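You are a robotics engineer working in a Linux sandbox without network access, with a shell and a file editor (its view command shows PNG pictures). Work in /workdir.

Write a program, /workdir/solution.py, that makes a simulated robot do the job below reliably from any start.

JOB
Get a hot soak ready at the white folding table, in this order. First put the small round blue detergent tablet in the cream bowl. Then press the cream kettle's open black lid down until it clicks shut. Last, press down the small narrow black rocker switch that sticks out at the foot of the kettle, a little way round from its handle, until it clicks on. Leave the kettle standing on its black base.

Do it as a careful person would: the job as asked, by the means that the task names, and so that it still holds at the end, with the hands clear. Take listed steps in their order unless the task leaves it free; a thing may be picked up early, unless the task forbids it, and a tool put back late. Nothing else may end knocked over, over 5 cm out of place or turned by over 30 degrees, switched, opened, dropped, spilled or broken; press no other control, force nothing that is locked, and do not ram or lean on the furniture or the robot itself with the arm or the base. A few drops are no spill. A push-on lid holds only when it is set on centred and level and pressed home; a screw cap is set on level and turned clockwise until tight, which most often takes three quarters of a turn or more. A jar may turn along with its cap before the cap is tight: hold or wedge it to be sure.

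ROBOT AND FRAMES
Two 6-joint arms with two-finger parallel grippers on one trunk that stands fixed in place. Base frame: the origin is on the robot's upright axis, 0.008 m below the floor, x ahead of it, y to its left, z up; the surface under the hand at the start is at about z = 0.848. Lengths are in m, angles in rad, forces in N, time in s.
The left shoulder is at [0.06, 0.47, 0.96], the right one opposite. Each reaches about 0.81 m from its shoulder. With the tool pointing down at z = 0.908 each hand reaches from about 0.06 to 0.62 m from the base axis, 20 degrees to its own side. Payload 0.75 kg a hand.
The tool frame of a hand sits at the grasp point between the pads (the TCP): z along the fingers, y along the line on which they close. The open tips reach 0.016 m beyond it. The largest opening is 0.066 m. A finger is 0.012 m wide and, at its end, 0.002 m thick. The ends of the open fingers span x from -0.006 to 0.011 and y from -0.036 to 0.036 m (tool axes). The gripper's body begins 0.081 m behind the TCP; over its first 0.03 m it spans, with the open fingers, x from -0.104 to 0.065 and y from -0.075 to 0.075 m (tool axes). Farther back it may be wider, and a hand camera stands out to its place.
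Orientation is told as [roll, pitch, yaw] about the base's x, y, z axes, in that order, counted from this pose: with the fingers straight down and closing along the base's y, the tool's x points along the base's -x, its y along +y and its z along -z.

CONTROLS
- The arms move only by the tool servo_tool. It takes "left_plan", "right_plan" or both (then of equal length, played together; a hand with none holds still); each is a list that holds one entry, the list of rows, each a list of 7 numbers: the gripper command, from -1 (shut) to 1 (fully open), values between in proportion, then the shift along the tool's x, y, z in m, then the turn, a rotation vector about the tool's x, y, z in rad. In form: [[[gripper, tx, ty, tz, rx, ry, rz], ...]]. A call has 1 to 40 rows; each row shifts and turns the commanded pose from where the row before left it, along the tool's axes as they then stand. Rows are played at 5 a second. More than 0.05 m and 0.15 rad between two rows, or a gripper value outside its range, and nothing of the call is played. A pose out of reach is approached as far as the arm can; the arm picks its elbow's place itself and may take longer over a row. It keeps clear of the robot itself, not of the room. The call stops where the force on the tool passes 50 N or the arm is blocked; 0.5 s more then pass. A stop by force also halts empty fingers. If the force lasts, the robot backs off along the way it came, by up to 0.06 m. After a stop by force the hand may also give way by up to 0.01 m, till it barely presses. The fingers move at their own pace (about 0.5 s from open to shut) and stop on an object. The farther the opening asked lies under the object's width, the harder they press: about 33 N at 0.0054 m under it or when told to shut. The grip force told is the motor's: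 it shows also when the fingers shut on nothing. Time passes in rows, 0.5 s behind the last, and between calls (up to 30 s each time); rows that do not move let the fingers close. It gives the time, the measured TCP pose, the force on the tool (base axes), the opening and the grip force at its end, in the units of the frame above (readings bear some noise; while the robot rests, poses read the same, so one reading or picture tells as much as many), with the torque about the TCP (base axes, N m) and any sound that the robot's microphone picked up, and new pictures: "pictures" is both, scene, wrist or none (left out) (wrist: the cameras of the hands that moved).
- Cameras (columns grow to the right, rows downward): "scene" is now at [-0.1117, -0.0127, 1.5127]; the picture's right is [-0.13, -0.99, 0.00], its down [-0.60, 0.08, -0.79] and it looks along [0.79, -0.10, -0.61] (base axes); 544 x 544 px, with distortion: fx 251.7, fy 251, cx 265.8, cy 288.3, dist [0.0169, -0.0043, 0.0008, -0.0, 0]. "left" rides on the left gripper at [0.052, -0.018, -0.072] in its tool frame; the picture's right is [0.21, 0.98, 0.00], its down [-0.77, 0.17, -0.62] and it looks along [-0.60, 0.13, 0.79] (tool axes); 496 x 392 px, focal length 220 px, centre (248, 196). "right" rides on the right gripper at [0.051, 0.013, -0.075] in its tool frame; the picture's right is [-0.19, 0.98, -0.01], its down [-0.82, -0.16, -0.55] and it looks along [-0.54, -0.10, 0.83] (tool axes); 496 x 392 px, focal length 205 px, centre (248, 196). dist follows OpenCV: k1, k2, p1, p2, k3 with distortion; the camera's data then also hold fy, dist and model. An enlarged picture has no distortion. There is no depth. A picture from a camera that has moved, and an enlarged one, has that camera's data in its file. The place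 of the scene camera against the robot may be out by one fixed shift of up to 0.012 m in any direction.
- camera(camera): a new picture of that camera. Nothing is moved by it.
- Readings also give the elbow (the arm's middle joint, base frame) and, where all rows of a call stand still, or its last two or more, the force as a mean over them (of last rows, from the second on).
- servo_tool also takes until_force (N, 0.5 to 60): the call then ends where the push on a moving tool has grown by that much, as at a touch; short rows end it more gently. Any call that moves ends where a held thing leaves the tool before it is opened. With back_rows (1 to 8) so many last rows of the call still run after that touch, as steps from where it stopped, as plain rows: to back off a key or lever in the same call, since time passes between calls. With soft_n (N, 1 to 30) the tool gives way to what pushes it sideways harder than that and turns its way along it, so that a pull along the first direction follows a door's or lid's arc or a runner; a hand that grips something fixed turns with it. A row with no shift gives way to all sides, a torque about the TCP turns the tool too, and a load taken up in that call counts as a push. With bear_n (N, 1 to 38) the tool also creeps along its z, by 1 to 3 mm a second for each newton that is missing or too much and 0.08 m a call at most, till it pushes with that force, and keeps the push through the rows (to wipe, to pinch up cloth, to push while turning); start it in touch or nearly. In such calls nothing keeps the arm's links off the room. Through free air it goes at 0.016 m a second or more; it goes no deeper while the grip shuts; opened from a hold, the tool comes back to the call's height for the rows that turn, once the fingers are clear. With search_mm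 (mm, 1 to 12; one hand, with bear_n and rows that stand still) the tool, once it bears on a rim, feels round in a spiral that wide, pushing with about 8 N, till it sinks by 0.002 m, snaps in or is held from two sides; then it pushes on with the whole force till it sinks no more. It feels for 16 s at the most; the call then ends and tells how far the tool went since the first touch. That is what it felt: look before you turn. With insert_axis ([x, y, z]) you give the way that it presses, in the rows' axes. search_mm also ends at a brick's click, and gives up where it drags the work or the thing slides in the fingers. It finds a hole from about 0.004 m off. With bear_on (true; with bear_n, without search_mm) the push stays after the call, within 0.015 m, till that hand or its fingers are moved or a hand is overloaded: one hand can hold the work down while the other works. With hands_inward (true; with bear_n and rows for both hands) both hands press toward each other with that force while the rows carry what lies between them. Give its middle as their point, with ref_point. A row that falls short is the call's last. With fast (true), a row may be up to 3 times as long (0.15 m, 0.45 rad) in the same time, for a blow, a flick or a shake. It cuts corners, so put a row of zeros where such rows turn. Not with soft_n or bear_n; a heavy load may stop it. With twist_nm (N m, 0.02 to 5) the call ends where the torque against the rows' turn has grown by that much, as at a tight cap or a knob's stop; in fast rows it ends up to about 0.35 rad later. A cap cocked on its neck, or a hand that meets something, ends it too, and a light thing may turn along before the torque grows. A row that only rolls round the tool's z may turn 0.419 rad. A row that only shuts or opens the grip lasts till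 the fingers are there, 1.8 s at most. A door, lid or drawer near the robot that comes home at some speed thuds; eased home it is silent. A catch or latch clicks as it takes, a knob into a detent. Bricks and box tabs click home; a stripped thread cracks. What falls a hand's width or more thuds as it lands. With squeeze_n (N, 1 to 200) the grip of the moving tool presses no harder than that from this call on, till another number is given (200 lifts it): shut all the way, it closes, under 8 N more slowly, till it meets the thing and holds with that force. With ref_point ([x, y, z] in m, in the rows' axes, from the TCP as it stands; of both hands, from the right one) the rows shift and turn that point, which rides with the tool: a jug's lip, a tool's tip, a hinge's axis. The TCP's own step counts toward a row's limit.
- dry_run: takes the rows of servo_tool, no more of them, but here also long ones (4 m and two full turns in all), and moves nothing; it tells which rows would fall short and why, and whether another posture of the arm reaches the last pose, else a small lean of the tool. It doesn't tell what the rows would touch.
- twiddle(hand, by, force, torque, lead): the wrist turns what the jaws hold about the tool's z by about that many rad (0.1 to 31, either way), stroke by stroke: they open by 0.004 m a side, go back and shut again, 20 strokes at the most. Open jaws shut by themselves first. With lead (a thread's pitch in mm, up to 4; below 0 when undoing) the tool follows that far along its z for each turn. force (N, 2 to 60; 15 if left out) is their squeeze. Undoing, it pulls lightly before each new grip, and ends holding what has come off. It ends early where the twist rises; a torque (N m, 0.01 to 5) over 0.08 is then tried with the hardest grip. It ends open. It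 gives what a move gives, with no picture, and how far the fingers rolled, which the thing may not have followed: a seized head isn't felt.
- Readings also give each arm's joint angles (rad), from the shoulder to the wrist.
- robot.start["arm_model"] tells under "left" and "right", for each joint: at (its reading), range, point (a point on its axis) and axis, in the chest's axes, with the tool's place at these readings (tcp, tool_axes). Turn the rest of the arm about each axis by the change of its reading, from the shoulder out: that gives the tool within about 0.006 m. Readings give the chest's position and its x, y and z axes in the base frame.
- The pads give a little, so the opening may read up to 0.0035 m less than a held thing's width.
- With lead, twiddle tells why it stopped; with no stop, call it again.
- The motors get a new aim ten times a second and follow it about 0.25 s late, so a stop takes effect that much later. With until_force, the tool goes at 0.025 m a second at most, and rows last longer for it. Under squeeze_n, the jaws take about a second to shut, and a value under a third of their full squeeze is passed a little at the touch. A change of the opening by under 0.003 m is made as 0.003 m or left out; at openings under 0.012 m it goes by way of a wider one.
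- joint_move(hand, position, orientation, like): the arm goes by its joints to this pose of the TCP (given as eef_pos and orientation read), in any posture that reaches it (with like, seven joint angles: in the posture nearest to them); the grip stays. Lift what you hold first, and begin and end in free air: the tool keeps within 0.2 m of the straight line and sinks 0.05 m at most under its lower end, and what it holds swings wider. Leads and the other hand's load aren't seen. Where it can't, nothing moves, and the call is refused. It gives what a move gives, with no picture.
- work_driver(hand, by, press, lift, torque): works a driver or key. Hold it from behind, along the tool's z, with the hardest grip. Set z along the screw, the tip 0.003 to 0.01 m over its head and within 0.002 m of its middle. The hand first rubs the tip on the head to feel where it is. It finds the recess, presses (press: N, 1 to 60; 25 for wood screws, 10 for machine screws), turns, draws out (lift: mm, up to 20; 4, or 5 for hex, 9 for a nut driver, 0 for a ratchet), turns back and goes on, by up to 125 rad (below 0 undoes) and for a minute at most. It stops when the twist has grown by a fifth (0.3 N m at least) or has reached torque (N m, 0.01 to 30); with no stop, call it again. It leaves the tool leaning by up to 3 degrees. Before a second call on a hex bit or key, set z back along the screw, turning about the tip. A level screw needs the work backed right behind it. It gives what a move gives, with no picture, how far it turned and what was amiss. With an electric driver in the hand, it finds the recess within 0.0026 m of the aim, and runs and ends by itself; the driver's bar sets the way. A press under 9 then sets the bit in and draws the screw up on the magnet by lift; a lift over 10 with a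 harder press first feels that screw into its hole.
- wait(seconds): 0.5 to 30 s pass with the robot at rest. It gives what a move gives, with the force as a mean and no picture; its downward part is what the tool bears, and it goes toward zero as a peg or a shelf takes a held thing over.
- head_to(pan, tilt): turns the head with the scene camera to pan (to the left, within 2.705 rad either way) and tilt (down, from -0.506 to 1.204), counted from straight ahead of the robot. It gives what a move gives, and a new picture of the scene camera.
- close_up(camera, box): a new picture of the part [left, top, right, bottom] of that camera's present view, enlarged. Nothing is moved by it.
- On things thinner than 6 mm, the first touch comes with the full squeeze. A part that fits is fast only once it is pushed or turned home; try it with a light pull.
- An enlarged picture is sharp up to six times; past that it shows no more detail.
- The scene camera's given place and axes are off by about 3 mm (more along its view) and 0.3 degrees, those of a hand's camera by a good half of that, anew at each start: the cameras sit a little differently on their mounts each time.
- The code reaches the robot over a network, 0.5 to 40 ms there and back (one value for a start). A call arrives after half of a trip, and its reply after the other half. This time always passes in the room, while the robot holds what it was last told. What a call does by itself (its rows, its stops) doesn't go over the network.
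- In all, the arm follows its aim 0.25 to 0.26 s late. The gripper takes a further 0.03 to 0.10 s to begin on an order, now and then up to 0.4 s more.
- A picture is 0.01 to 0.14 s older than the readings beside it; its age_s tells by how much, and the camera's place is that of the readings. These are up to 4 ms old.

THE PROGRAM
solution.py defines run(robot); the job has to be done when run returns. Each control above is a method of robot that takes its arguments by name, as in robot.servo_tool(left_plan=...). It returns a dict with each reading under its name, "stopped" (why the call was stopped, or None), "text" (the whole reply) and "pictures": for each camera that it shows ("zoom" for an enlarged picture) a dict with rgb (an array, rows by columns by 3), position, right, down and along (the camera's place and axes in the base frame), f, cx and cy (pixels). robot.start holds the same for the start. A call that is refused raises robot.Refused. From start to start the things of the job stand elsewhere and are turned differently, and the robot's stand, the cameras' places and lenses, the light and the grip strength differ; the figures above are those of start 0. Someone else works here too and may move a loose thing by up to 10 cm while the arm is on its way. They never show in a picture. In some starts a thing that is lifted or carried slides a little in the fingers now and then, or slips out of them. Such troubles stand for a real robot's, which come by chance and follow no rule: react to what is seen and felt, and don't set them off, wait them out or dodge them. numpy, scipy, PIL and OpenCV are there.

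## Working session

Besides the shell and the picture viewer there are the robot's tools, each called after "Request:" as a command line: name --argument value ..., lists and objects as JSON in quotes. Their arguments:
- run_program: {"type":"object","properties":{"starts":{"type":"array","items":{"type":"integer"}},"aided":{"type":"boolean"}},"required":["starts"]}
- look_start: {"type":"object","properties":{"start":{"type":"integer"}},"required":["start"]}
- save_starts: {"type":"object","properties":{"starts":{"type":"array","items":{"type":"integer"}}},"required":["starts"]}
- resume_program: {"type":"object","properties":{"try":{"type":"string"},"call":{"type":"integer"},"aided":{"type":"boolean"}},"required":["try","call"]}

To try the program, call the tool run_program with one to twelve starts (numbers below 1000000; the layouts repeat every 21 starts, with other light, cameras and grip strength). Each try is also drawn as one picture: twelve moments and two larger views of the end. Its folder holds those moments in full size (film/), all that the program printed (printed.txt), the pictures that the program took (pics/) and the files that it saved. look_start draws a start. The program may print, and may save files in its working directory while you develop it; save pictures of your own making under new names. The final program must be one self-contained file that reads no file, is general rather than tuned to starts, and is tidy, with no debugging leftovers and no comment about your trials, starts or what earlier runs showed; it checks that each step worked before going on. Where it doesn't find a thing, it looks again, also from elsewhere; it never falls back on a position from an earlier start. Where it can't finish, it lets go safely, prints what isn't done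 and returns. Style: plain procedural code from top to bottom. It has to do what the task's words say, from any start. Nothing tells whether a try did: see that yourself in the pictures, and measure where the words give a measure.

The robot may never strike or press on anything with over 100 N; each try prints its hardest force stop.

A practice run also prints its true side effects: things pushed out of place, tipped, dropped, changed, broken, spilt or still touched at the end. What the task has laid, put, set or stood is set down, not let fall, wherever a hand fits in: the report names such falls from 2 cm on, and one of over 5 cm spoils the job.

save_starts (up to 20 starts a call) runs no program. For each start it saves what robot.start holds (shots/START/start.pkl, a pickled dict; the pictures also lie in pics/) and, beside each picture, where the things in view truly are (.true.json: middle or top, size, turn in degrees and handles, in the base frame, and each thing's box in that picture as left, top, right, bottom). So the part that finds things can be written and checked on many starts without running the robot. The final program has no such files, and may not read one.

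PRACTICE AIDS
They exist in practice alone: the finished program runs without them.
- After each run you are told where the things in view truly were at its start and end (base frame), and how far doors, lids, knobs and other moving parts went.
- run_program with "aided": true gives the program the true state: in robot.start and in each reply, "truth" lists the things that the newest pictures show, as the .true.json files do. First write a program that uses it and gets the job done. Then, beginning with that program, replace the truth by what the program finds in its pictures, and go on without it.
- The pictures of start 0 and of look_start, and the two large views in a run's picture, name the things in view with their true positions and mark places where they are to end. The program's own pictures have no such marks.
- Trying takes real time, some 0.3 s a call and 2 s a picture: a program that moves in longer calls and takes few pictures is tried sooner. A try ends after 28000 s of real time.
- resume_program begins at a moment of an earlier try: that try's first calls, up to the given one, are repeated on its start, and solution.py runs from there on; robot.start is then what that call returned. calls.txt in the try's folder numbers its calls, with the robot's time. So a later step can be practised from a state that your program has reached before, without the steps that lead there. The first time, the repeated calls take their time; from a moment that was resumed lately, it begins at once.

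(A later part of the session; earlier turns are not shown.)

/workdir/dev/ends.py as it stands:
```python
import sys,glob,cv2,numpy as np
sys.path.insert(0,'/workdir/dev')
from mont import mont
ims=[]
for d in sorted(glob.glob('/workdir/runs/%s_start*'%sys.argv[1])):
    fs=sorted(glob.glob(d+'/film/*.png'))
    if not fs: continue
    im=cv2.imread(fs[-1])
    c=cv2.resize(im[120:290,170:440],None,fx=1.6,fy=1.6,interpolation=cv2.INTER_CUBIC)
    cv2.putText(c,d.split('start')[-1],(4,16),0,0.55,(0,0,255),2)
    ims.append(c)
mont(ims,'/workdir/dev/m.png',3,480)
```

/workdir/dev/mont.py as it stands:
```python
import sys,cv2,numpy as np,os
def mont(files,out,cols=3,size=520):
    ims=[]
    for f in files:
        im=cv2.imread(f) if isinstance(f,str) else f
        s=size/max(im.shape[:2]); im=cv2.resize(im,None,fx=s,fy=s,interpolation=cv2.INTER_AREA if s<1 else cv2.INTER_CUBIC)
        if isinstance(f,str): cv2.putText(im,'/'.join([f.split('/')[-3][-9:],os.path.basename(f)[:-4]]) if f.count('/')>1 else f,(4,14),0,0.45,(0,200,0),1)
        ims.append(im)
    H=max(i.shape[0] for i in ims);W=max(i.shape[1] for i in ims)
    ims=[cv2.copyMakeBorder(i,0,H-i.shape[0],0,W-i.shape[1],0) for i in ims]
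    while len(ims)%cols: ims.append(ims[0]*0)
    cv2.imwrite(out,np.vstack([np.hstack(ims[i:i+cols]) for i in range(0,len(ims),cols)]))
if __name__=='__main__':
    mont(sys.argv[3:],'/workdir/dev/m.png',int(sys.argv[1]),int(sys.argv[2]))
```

Request:
run_program --starts '[3003,3004,3005,3006,3007,3008,3009,3010,3011,3012,3018,3019]'

```text
start 3003: the program ran to its end; ended at 141 s after 144 calls; force stops 0; side effects: none; picture: runs/042_start3003/film.png
truly, at the start (base frame, m): detergent tablet middle [0.338, -0.395, 0.857], turned 35.0 degrees; kettle lid middle [0.504, -0.017, 1.124], turned to 81.8 degrees (shut 0.0, open 82.0); kettle switch middle [0.501, 0.082, 0.887], turned to 0.0 degrees (shut 0.0, open 14.0); starch bowl middle [0.518, -0.288, 0.886], turned -86.0 degrees
truly, at the end (base frame, m): detergent tablet middle [0.517, -0.285, 0.861], turned 37.0 degrees; starch bowl top [0.517, -0.287, 0.852], turned -86.0 degrees; kettle lid middle [0.554, -0.017, 1.066], turned to -0.0 degrees (shut 0.0, open 82.0); kettle switch middle [0.502, 0.081, 0.877], turned to 14.0 degrees (shut 0.0, open 14.0); starch bowl middle [0.517, -0.287, 0.886], turned -86.0 degrees; flat basin stopper middle [0.348, -0.147, 0.861], turned 90.0 degrees
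truly, parts that move: kettle lid turns from 0 (shut) to 82 (open) degrees: 81.8 at the start, -0 to 81.8 on the way, -0 at the end; kettle switch turns from 0 (shut) to 14 (open) degrees: 0 at the start, 0 to 14 on the way, 14 at the end
Done: put the tablet in the bowl
Done: shut the kettle's lid
Done: switch the kettle on

start 3004: the program ran to its end; ended at 137 s after 143 calls; force stops 0; side effects: none; picture: runs/042_start3004/film.png
truly, at the start (base frame, m): detergent tablet middle [0.363, -0.361, 0.852], turned -151.0 degrees; starch bowl top [0.501, -0.195, 0.847], turned 127.0 degrees; kettle lid middle [0.497, 0.051, 1.115], turned to 81.8 degrees (shut 0.0, open 82.0); kettle switch middle [0.492, 0.148, 0.881], turned to -0.0 degrees (shut 0.0, open 14.0); flat basin stopper middle [0.306, -0.153, 0.857], turned 92.0 degrees; starch bowl middle [0.501, -0.195, 0.88], turned 127.0 degrees
truly, at the end (base frame, m): detergent tablet middle [0.504, -0.196, 0.855], turned -141.0 degrees; starch bowl top [0.501, -0.195, 0.847], turned 127.0 degrees; kettle lid middle [0.547, 0.053, 1.057], turned to -0.0 degrees (shut 0.0, open 82.0); kettle switch middle [0.493, 0.147, 0.872], turned to 14.0 degrees (shut 0.0, open 14.0); starch bowl middle [0.501, -0.195, 0.88], turned 127.0 degrees; flat basin stopper middle [0.306, -0.153, 0.857], turned 92.0 degrees
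truly, parts that move: kettle lid turns from 0 (shut) to 82 (open) degrees: 81.8 at the start, -0 to 81.8 on the way, -0 at the end; kettle switch turns from 0 (shut) to 14 (open) degrees: -0 at the start, -0 to 14 on the way, 14 at the end
Done: put the tablet in the bowl
Done: shut the kettle's lid
Done: switch the kettle on

start 3005: the program ran to its end; ended at 124 s after 123 calls; force stops 0; side effects: none; picture: runs/042_start3005/film.png
truly, at the start (base frame, m): detergent tablet middle [0.379, -0.501, 0.852], turned -125.0 degrees; kettle lid middle [0.504, -0.032, 1.124], turned to 81.7 degrees (shut 0.0, open 82.0); kettle switch middle [0.506, 0.068, 0.883], turned to 0.0 degrees (shut 0.0, open 14.0); starch bowl middle [0.511, -0.293, 0.882], turned 176.0 degrees; flat basin stopper middle [0.302, -0.223, 0.857], turned 88.0 degrees
truly, at the end (base frame, m): detergent tablet middle [0.514, -0.292, 0.856], turned -92.0 degrees; starch bowl top [0.511, -0.293, 0.848], turned 176.0 degrees; kettle lid middle [0.555, -0.034, 1.065], turned to -0.0 degrees (shut 0.0, open 82.0); kettle switch middle [0.507, 0.067, 0.873], turned to 14.0 degrees (shut 0.0, open 14.0); starch bowl middle [0.511, -0.293, 0.882], turned 176.0 degrees; flat basin stopper middle [0.302, -0.223, 0.857], turned 88.0 degrees
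truly, parts that move: kettle lid turns from 0 (shut) to 82 (open) degrees: 81.7 at the start, -0 to 81.7 on the way, -0 at the end; kettle switch turns from 0 (shut) to 14 (open) degrees: 0 at the start, 0 to 14 on the way, 14 at the end
Done: put the tablet in the bowl
Done: shut the kettle's lid
Done: switch the kettle on

start 3006: the program ran to its end; ended at 136 s after 135 calls; force stops 0; side effects: none; picture: runs/042_start3006/film.png
truly, at the start (base frame, m): detergent tablet middle [0.392, -0.418, 0.844], turned 23.0 degrees; starch bowl top [0.554, -0.291, 0.839], turned -118.0 degrees; kettle lid middle [0.516, -0.031, 1.088], turned to 81.8 degrees (shut 0.0, open 82.0); kettle switch middle [0.518, 0.059, 0.87], turned to -0.0 degrees (shut 0.0, open 14.0); flat basin stopper middle [0.307, -0.221, 0.848], turned 87.0 degrees; kettle middle [0.536, -0.032, 0.941], turned 177.0 degrees; starch bowl middle [0.554, -0.291, 0.872], turned -118.0 degrees; sponge middle [0.551, -0.228, 0.853]
truly, at the end (base frame, m): detergent tablet middle [0.551, -0.312, 0.848], turned 106.0 degrees; starch bowl top [0.55, -0.295, 0.839], turned -122.0 degrees; kettle lid middle [0.562, -0.034, 1.034], turned to -0.0 degrees (shut 0.0, open 82.0); kettle switch middle [0.519, 0.058, 0.861], turned to 14.0 degrees (shut 0.0, open 14.0); flat basin stopper middle [0.307, -0.221, 0.848], turned 87.0 degrees; starch bowl middle [0.55, -0.295, 0.872], turned -122.0 degrees
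truly, parts that move: kettle lid turns from 0 (shut) to 82 (open) degrees: 81.8 at the start, -0 to 81.8 on the way, -0 at the end; kettle switch turns from 0 (shut) to 14 (open) degrees: -0 at the start, -0 to 14 on the way, 14 at the end
Done: put the tablet in the bowl
Done: shut the kettle's lid
Done: switch the kettle on

start 3007: the program ran to its end; ended at 124 s after 121 calls; force stops 0; side effects: none; picture: runs/042_start3007/film.png
truly, at the start (base frame, m): detergent tablet middle [0.555, -0.383, 0.854], turned 66.0 degrees; kettle lid middle [0.511, 0.037, 1.12], turned to 81.8 degrees (shut 0.0, open 82.0); kettle switch middle [0.508, 0.135, 0.884], turned to 0.0 degrees (shut 0.0, open 14.0)
truly, at the end (base frame, m): detergent tablet middle [0.579, -0.175, 0.858], turned 88.0 degrees; kettle lid middle [0.562, 0.038, 1.062], turned to -0.0 degrees (shut 0.0, open 82.0); kettle switch middle [0.509, 0.134, 0.874], turned to 14.0 degrees (shut 0.0, open 14.0)
truly, parts that move: kettle lid turns from 0 (shut) to 82 (open) degrees: 81.8 at the start, -0 to 81.8 on the way, -0 at the end; kettle switch turns from 0 (shut) to 14 (open) degrees: 0 at the start, 0 to 14 on the way, 14 at the end
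Done: put the tablet in the bowl
Done: shut the kettle's lid
Done: switch the kettle on

start 3008: the program ran to its end; ended at 119 s after 117 calls; force stops 0; side effects: none; picture: runs/042_start3008/film.png
truly, at the start (base frame, m): detergent tablet middle [0.294, -0.265, 0.84], turned 164.0 degrees; kettle lid middle [0.496, 0.008, 1.089], turned to 81.8 degrees (shut 0.0, open 82.0); kettle switch middle [0.496, 0.101, 0.867], turned to -0.0 degrees (shut 0.0, open 14.0); starch bowl middle [0.488, -0.265, 0.869], turned -72.0 degrees
truly, at the end (base frame, m): detergent tablet middle [0.49, -0.267, 0.844], turned 148.0 degrees; starch bowl top [0.489, -0.265, 0.835], turned -72.0 degrees; kettle lid middle [0.544, 0.007, 1.035], turned to -0.0 degrees (shut 0.0, open 82.0); kettle switch middle [0.497, 0.099, 0.858], turned to 14.0 degrees (shut 0.0, open 14.0); starch bowl middle [0.489, -0.265, 0.869], turned -72.0 degrees
truly, parts that move: kettle lid turns from 0 (shut) to 82 (open) degrees: 81.8 at the start, -0 to 81.8 on the way, -0 at the end; kettle switch turns from 0 (shut) to 14 (open) degrees: -0 at the start, -0 to 14 on the way, 14 at the end
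Done: put the tablet in the bowl
Done: shut the kettle's lid
Done: switch the kettle on

start 3009: the program ran to its end; ended at 232 s after 251 calls; force stops 0; side effects: none; picture: runs/042_start3009/film.png
truly, at the start (base frame, m): detergent tablet middle [0.428, -0.336, 0.85], turned -40.0 degrees; kettle lid middle [0.5, 0.078, 1.119], turned to 81.8 degrees (shut 0.0, open 82.0); kettle switch middle [0.49, 0.176, 0.88], turned to 0.0 degrees (shut 0.0, open 14.0)
truly, at the end (base frame, m): kettle lid middle [0.552, 0.082, 1.06], turned to -0.0 degrees (shut 0.0, open 82.0); kettle switch middle [0.492, 0.176, 0.87], turned to 14.0 degrees (shut 0.0, open 14.0)
truly, parts that move: kettle lid turns from 0 (shut) to 82 (open) degrees: 81.8 at the start, -0 to 81.8 on the way, -0 at the end; kettle switch turns from 0 (shut) to 14 (open) degrees: 0 at the start, 0 to 14 on the way, 14 at the end
Done: put the tablet in the bowl
Done: shut the kettle's lid
Done: switch the kettle on

start 3010: the program ran to its end; ended at 149 s after 150 calls; force stops 0; side effects: none; picture: runs/042_start3010/film.png
truly, at the start (base frame, m): detergent tablet middle [0.333, -0.305, 0.843], turned -92.0 degrees; kettle lid middle [0.538, -0.006, 1.112], turned to 81.8 degrees (shut 0.0, open 82.0); kettle switch middle [0.541, 0.093, 0.873], turned to 0.0 degrees (shut 0.0, open 14.0)
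truly, at the end (base frame, m): detergent tablet middle [0.607, -0.202, 0.847], turned -91.0 degrees; kettle lid middle [0.589, -0.009, 1.053], turned to -0.0 degrees (shut 0.0, open 82.0); kettle switch middle [0.541, 0.092, 0.864], turned to 14.0 degrees (shut 0.0, open 14.0)
truly, parts that move: kettle lid turns from 0 (shut) to 82 (open) degrees: 81.8 at the start, -0 to 81.8 on the way, -0 at the end; kettle switch turns from 0 (shut) to 14 (open) degrees: 0 at the start, 0 to 14 on the way, 14 at the end
Done: put the tablet in the bowl
Done: shut the kettle's lid
Done: switch the kettle on

start 3011: the program ran to its end; ended at 145 s after 152 calls; force stops 0; side effects: none; picture: runs/042_start3011/film.png
truly, at the start (base frame, m): detergent tablet middle [0.427, -0.214, 0.855], turned 162.0 degrees; kettle lid middle [0.509, 0.024, 1.138], turned to 81.7 degrees (shut 0.0, open 82.0); kettle switch middle [0.495, 0.126, 0.887], turned to 0.0 degrees (shut 0.0, open 14.0); starch bowl middle [0.518, -0.329, 0.884], turned 11.0 degrees
truly, at the end (base frame, m): detergent tablet middle [0.522, -0.332, 0.859], turned 146.0 degrees; starch bowl top [0.518, -0.329, 0.85], turned 11.0 degrees; kettle lid middle [0.562, 0.029, 1.076], turned to -0.0 degrees (shut 0.0, open 82.0); kettle switch middle [0.496, 0.125, 0.877], turned to 14.0 degrees (shut 0.0, open 14.0); starch bowl middle [0.518, -0.329, 0.884], turned 11.0 degrees; flat basin stopper middle [0.374, -0.15, 0.859], turned 96.0 degrees
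truly, parts that move: kettle lid turns from 0 (shut) to 82 (open) degrees: 81.7 at the start, -0 to 81.7 on the way, -0 at the end; kettle switch turns from 0 (shut) to 14 (open) degrees: 0 at the start, 0 to 14 on the way, 14 at the end
Done: put the tablet in the bowl
Done: shut the kettle's lid
Done: switch the kettle on

start 3012: the program ran to its end; ended at 146 s after 144 calls; force stops 0; side effects: none; picture: runs/042_start3012/film.png
truly, at the start (base frame, m): detergent tablet middle [0.545, -0.388, 0.846], turned -57.0 degrees; kettle lid middle [0.537, -0.006, 1.114], turned to 81.8 degrees (shut 0.0, open 82.0); kettle switch middle [0.545, 0.092, 0.876], turned to 0.0 degrees (shut 0.0, open 14.0); flat basin stopper middle [0.432, -0.196, 0.851], turned 84.0 degrees
truly, at the end (base frame, m): detergent tablet middle [0.606, -0.225, 0.85], turned -44.0 degrees; kettle lid middle [0.587, -0.011, 1.056], turned to -0.0 degrees (shut 0.0, open 82.0); kettle switch middle [0.545, 0.091, 0.867], turned to 14.0 degrees (shut 0.0, open 14.0); flat basin stopper middle [0.432, -0.196, 0.851], turned 84.0 degrees
truly, parts that move: kettle lid turns from 0 (shut) to 82 (open) degrees: 81.8 at the start, -0 to 81.8 on the way, -0 at the end; kettle switch turns from 0 (shut) to 14 (open) degrees: 0 at the start, 0 to 14 on the way, 14 at the end
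Done: put the tablet in the bowl
Done: shut the kettle's lid
Done: switch the kettle on

start 3018: the program ran to its end; ended at 221 s after 233 calls; force stops 0; side effects: none; picture: runs/042_start3018/film.png
truly, at the start (base frame, m): detergent tablet middle [0.494, -0.194, 0.856], turned -114.0 degrees; kettle lid middle [0.548, 0.106, 1.137], turned to 81.7 degrees (shut 0.0, open 82.0); kettle switch middle [0.535, 0.208, 0.888], turned to 0.0 degrees (shut 0.0, open 14.0)
truly, at the end (base frame, m): kettle lid middle [0.602, 0.111, 1.076], turned to -0.0 degrees (shut 0.0, open 82.0); kettle switch middle [0.537, 0.208, 0.878], turned to 14.0 degrees (shut 0.0, open 14.0)
truly, parts that move: kettle lid turns from 0 (shut) to 82 (open) degrees: 81.7 at the start, -0 to 81.7 on the way, -0 at the end; kettle switch turns from 0 (shut) to 14 (open) degrees: 0 at the start, 0 to 14 on the way, 14 at the end
Done: put the tablet in the bowl
Done: shut the kettle's lid
Done: switch the kettle on

start 3019: the program ran to its end; ended at 232 s after 254 calls; force stops 0; side effects: none; picture: runs/042_start3019/film.png
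truly, at the start (base frame, m): detergent tablet middle [0.605, -0.516, 0.851], turned -4.0 degrees; kettle lid middle [0.528, -0.188, 1.117], turned to 81.8 degrees (shut 0.0, open 82.0); kettle switch middle [0.522, -0.091, 0.881], turned to 0.0 degrees (shut 0.0, open 14.0); flat basin stopper middle [0.555, -0.387, 0.856], turned 92.0 degrees; kettle middle [0.55, -0.187, 0.958], turned -178.0 degrees
truly, at the end (base frame, m): kettle lid middle [0.579, -0.186, 1.059], turned to -0.0 degrees (shut 0.0, open 82.0); kettle switch middle [0.522, -0.092, 0.871], turned to 14.0 degrees (shut 0.0, open 14.0); flat basin stopper middle [0.555, -0.387, 0.856], turned 92.0 degrees; kettle middle [0.55, -0.187, 0.958], turned -178.0 degrees
truly, parts that move: kettle lid turns from 0 (shut) to 82 (open) degrees: 81.8 at the start, -0 to 81.8 on the way, -0 at the end; kettle switch turns from 0 (shut) to 14 (open) degrees: 0 at the start, 0 to 14 on the way, 14 at the end
Done: put the tablet in the bowl
Done: shut the kettle's lid
Done: switch the kettle on
```

```bash
cd /workdir && cmp solution.py dev/main.py && cmp solution.py runs/042_start3019/solution.py && echo same; echo "waits (stops):"; grep -H wait runs/042_start*/calls.txt; python - <<'E'
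import sys,glob,itertools
sys.path.insert(0,'dev')
from mont import mont
ims=[]
for d in sorted(glob.glob('runs/042_start*')):
    c=[l.split()[-1] for l in open(d+'/calls.txt')]
    g=[len(list(v)) for k,v in itertools.groupby(c,key=lambda x:x in('servo_tool','wait')) if k]
    print(d[-4:],len(glob.glob(d+'/pics/*_right.png')),len(glob.glob(d+'/pics/*_zoom.png')),g)
    ims.append(sorted(glob.glob(d+'/pics/*_zoom.png'))[-2])
mont(ims,'dev/m2.png',4,340)
E
python dev/ends.py 042
```

```text
same
waits (stops):
3003 11 10 [1, 1, 3, 1, 1, 3, 17, 1, 1, 2, 28, 1, 34, 1, 15]
3004 8 10 [1, 4, 2, 1, 3, 19, 1, 1, 2, 16, 2, 38, 1, 19]
3005 10 10 [1, 1, 1, 1, 4, 19, 1, 1, 2, 16, 1, 24, 1, 17]
3006 10 10 [1, 1, 1, 1, 1, 3, 19, 1, 1, 2, 27, 1, 23, 1, 19]
3007 8 10 [1, 1, 1, 1, 4, 17, 1, 1, 2, 8, 1, 25, 1, 24]
3008 8 10 [1, 1, 1, 1, 4, 18, 1, 1, 2, 7, 1, 29, 1, 16]
3009 14 18 [1, 1, 1, 48, 1, 2, 2, 1, 4, 21, 1, 1, 1, 1, 41, 1, 2, 17, 1, 29, 1, 17]
3010 10 10 [1, 1, 1, 1, 3, 16, 1, 1, 2, 35, 1, 34, 1, 19]
3011 8 10 [1, 2, 2, 1, 4, 17, 1, 1, 2, 31, 1, 39, 1, 16]
3012 10 10 [1, 2, 2, 1, 4, 17, 2, 1, 2, 34, 1, 26, 2, 16]
3018 16 18 [1, 1, 2, 25, 1, 4, 2, 3, 2, 2, 4, 18, 1, 1, 1, 1, 23, 1, 2, 10, 1, 41, 1, 27]
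3019 16 18 [1, 3, 3, 44, 1, 3, 4, 1, 4, 21, 1, 1, 1, 1, 36, 1, 2, 26, 1, 32, 1, 10]
```

View /workdir/dev/m.png

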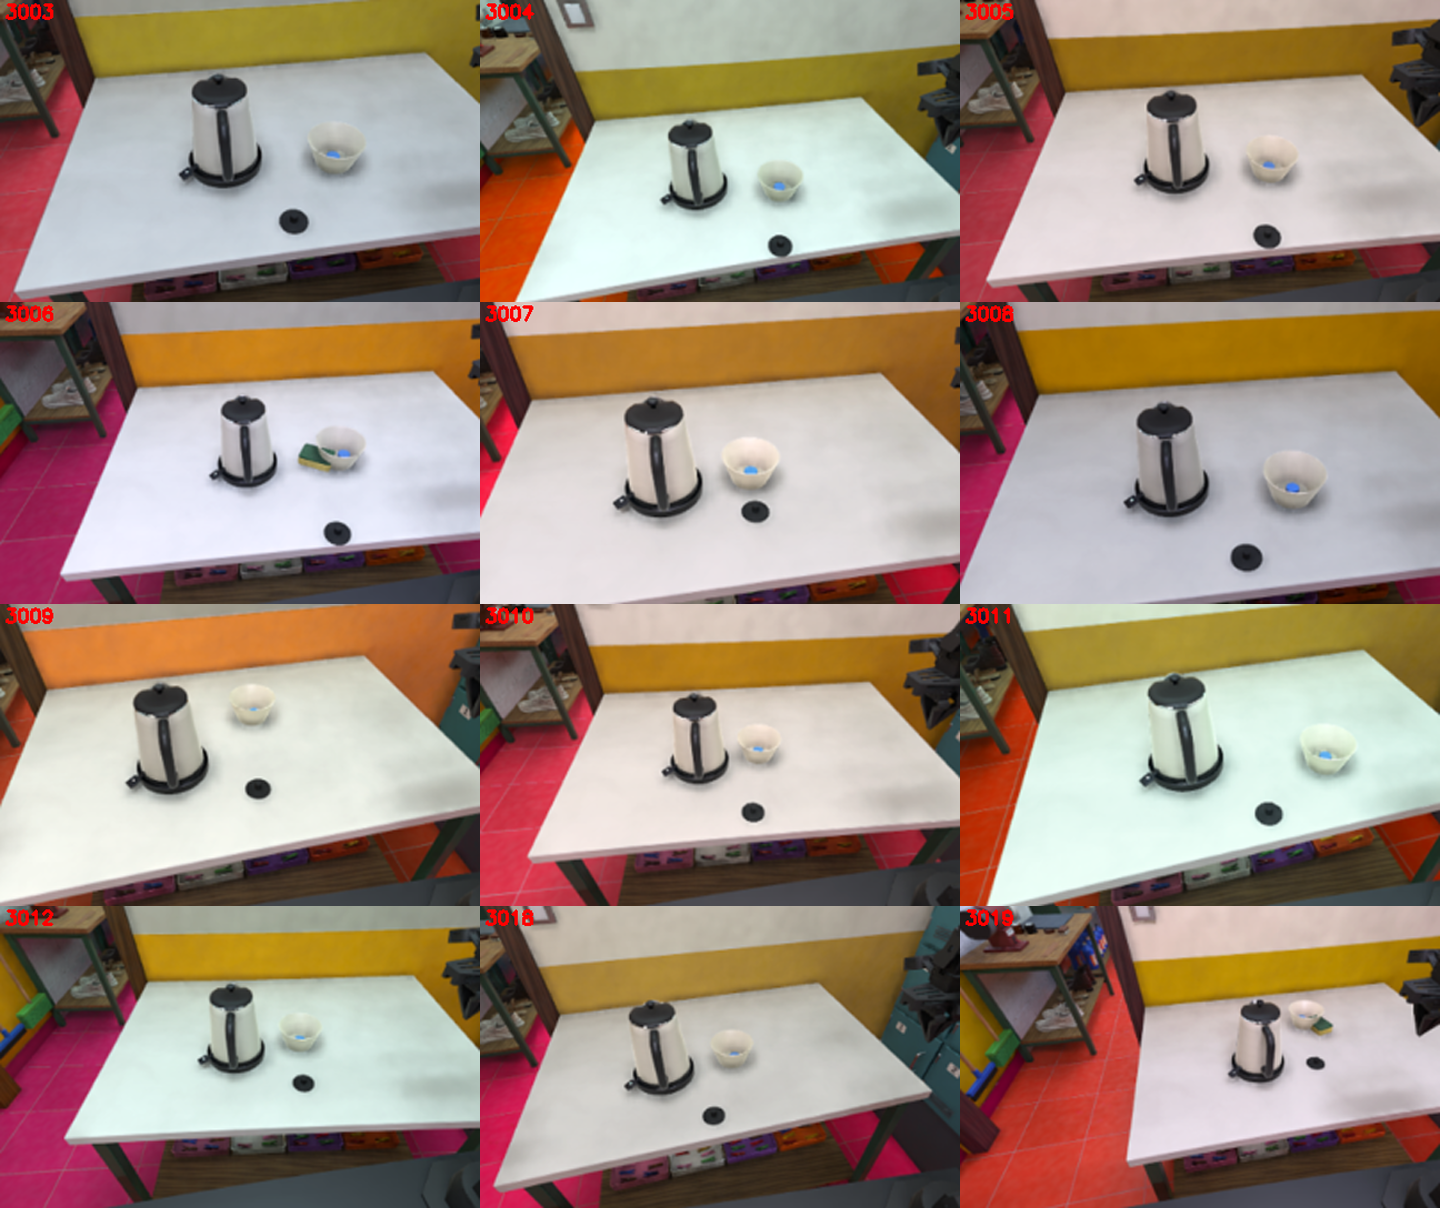

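View /workdir/dev/m2.png

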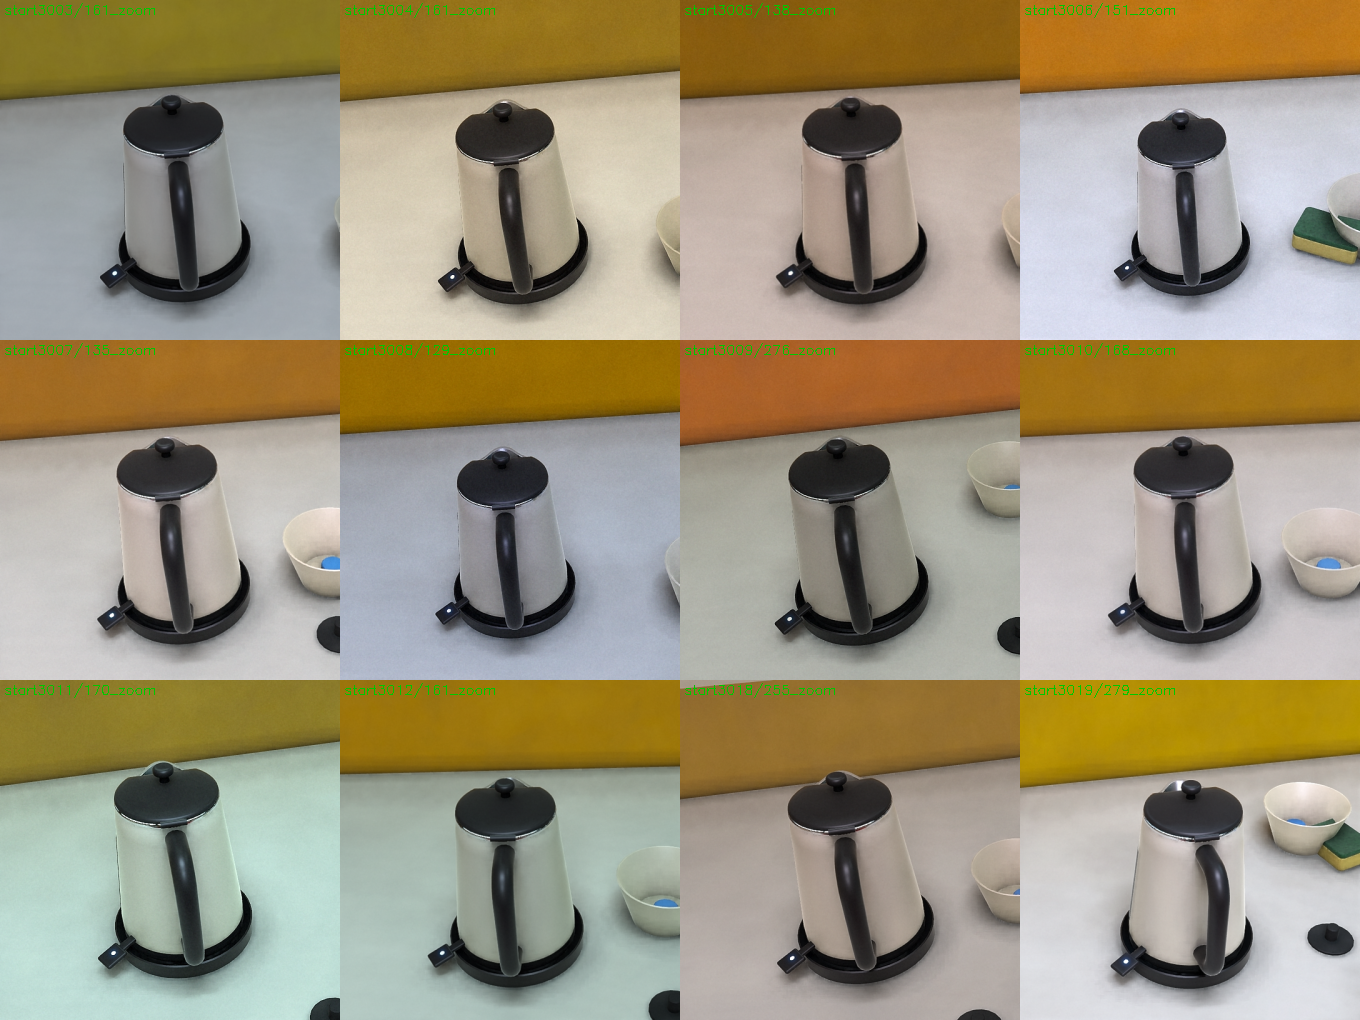

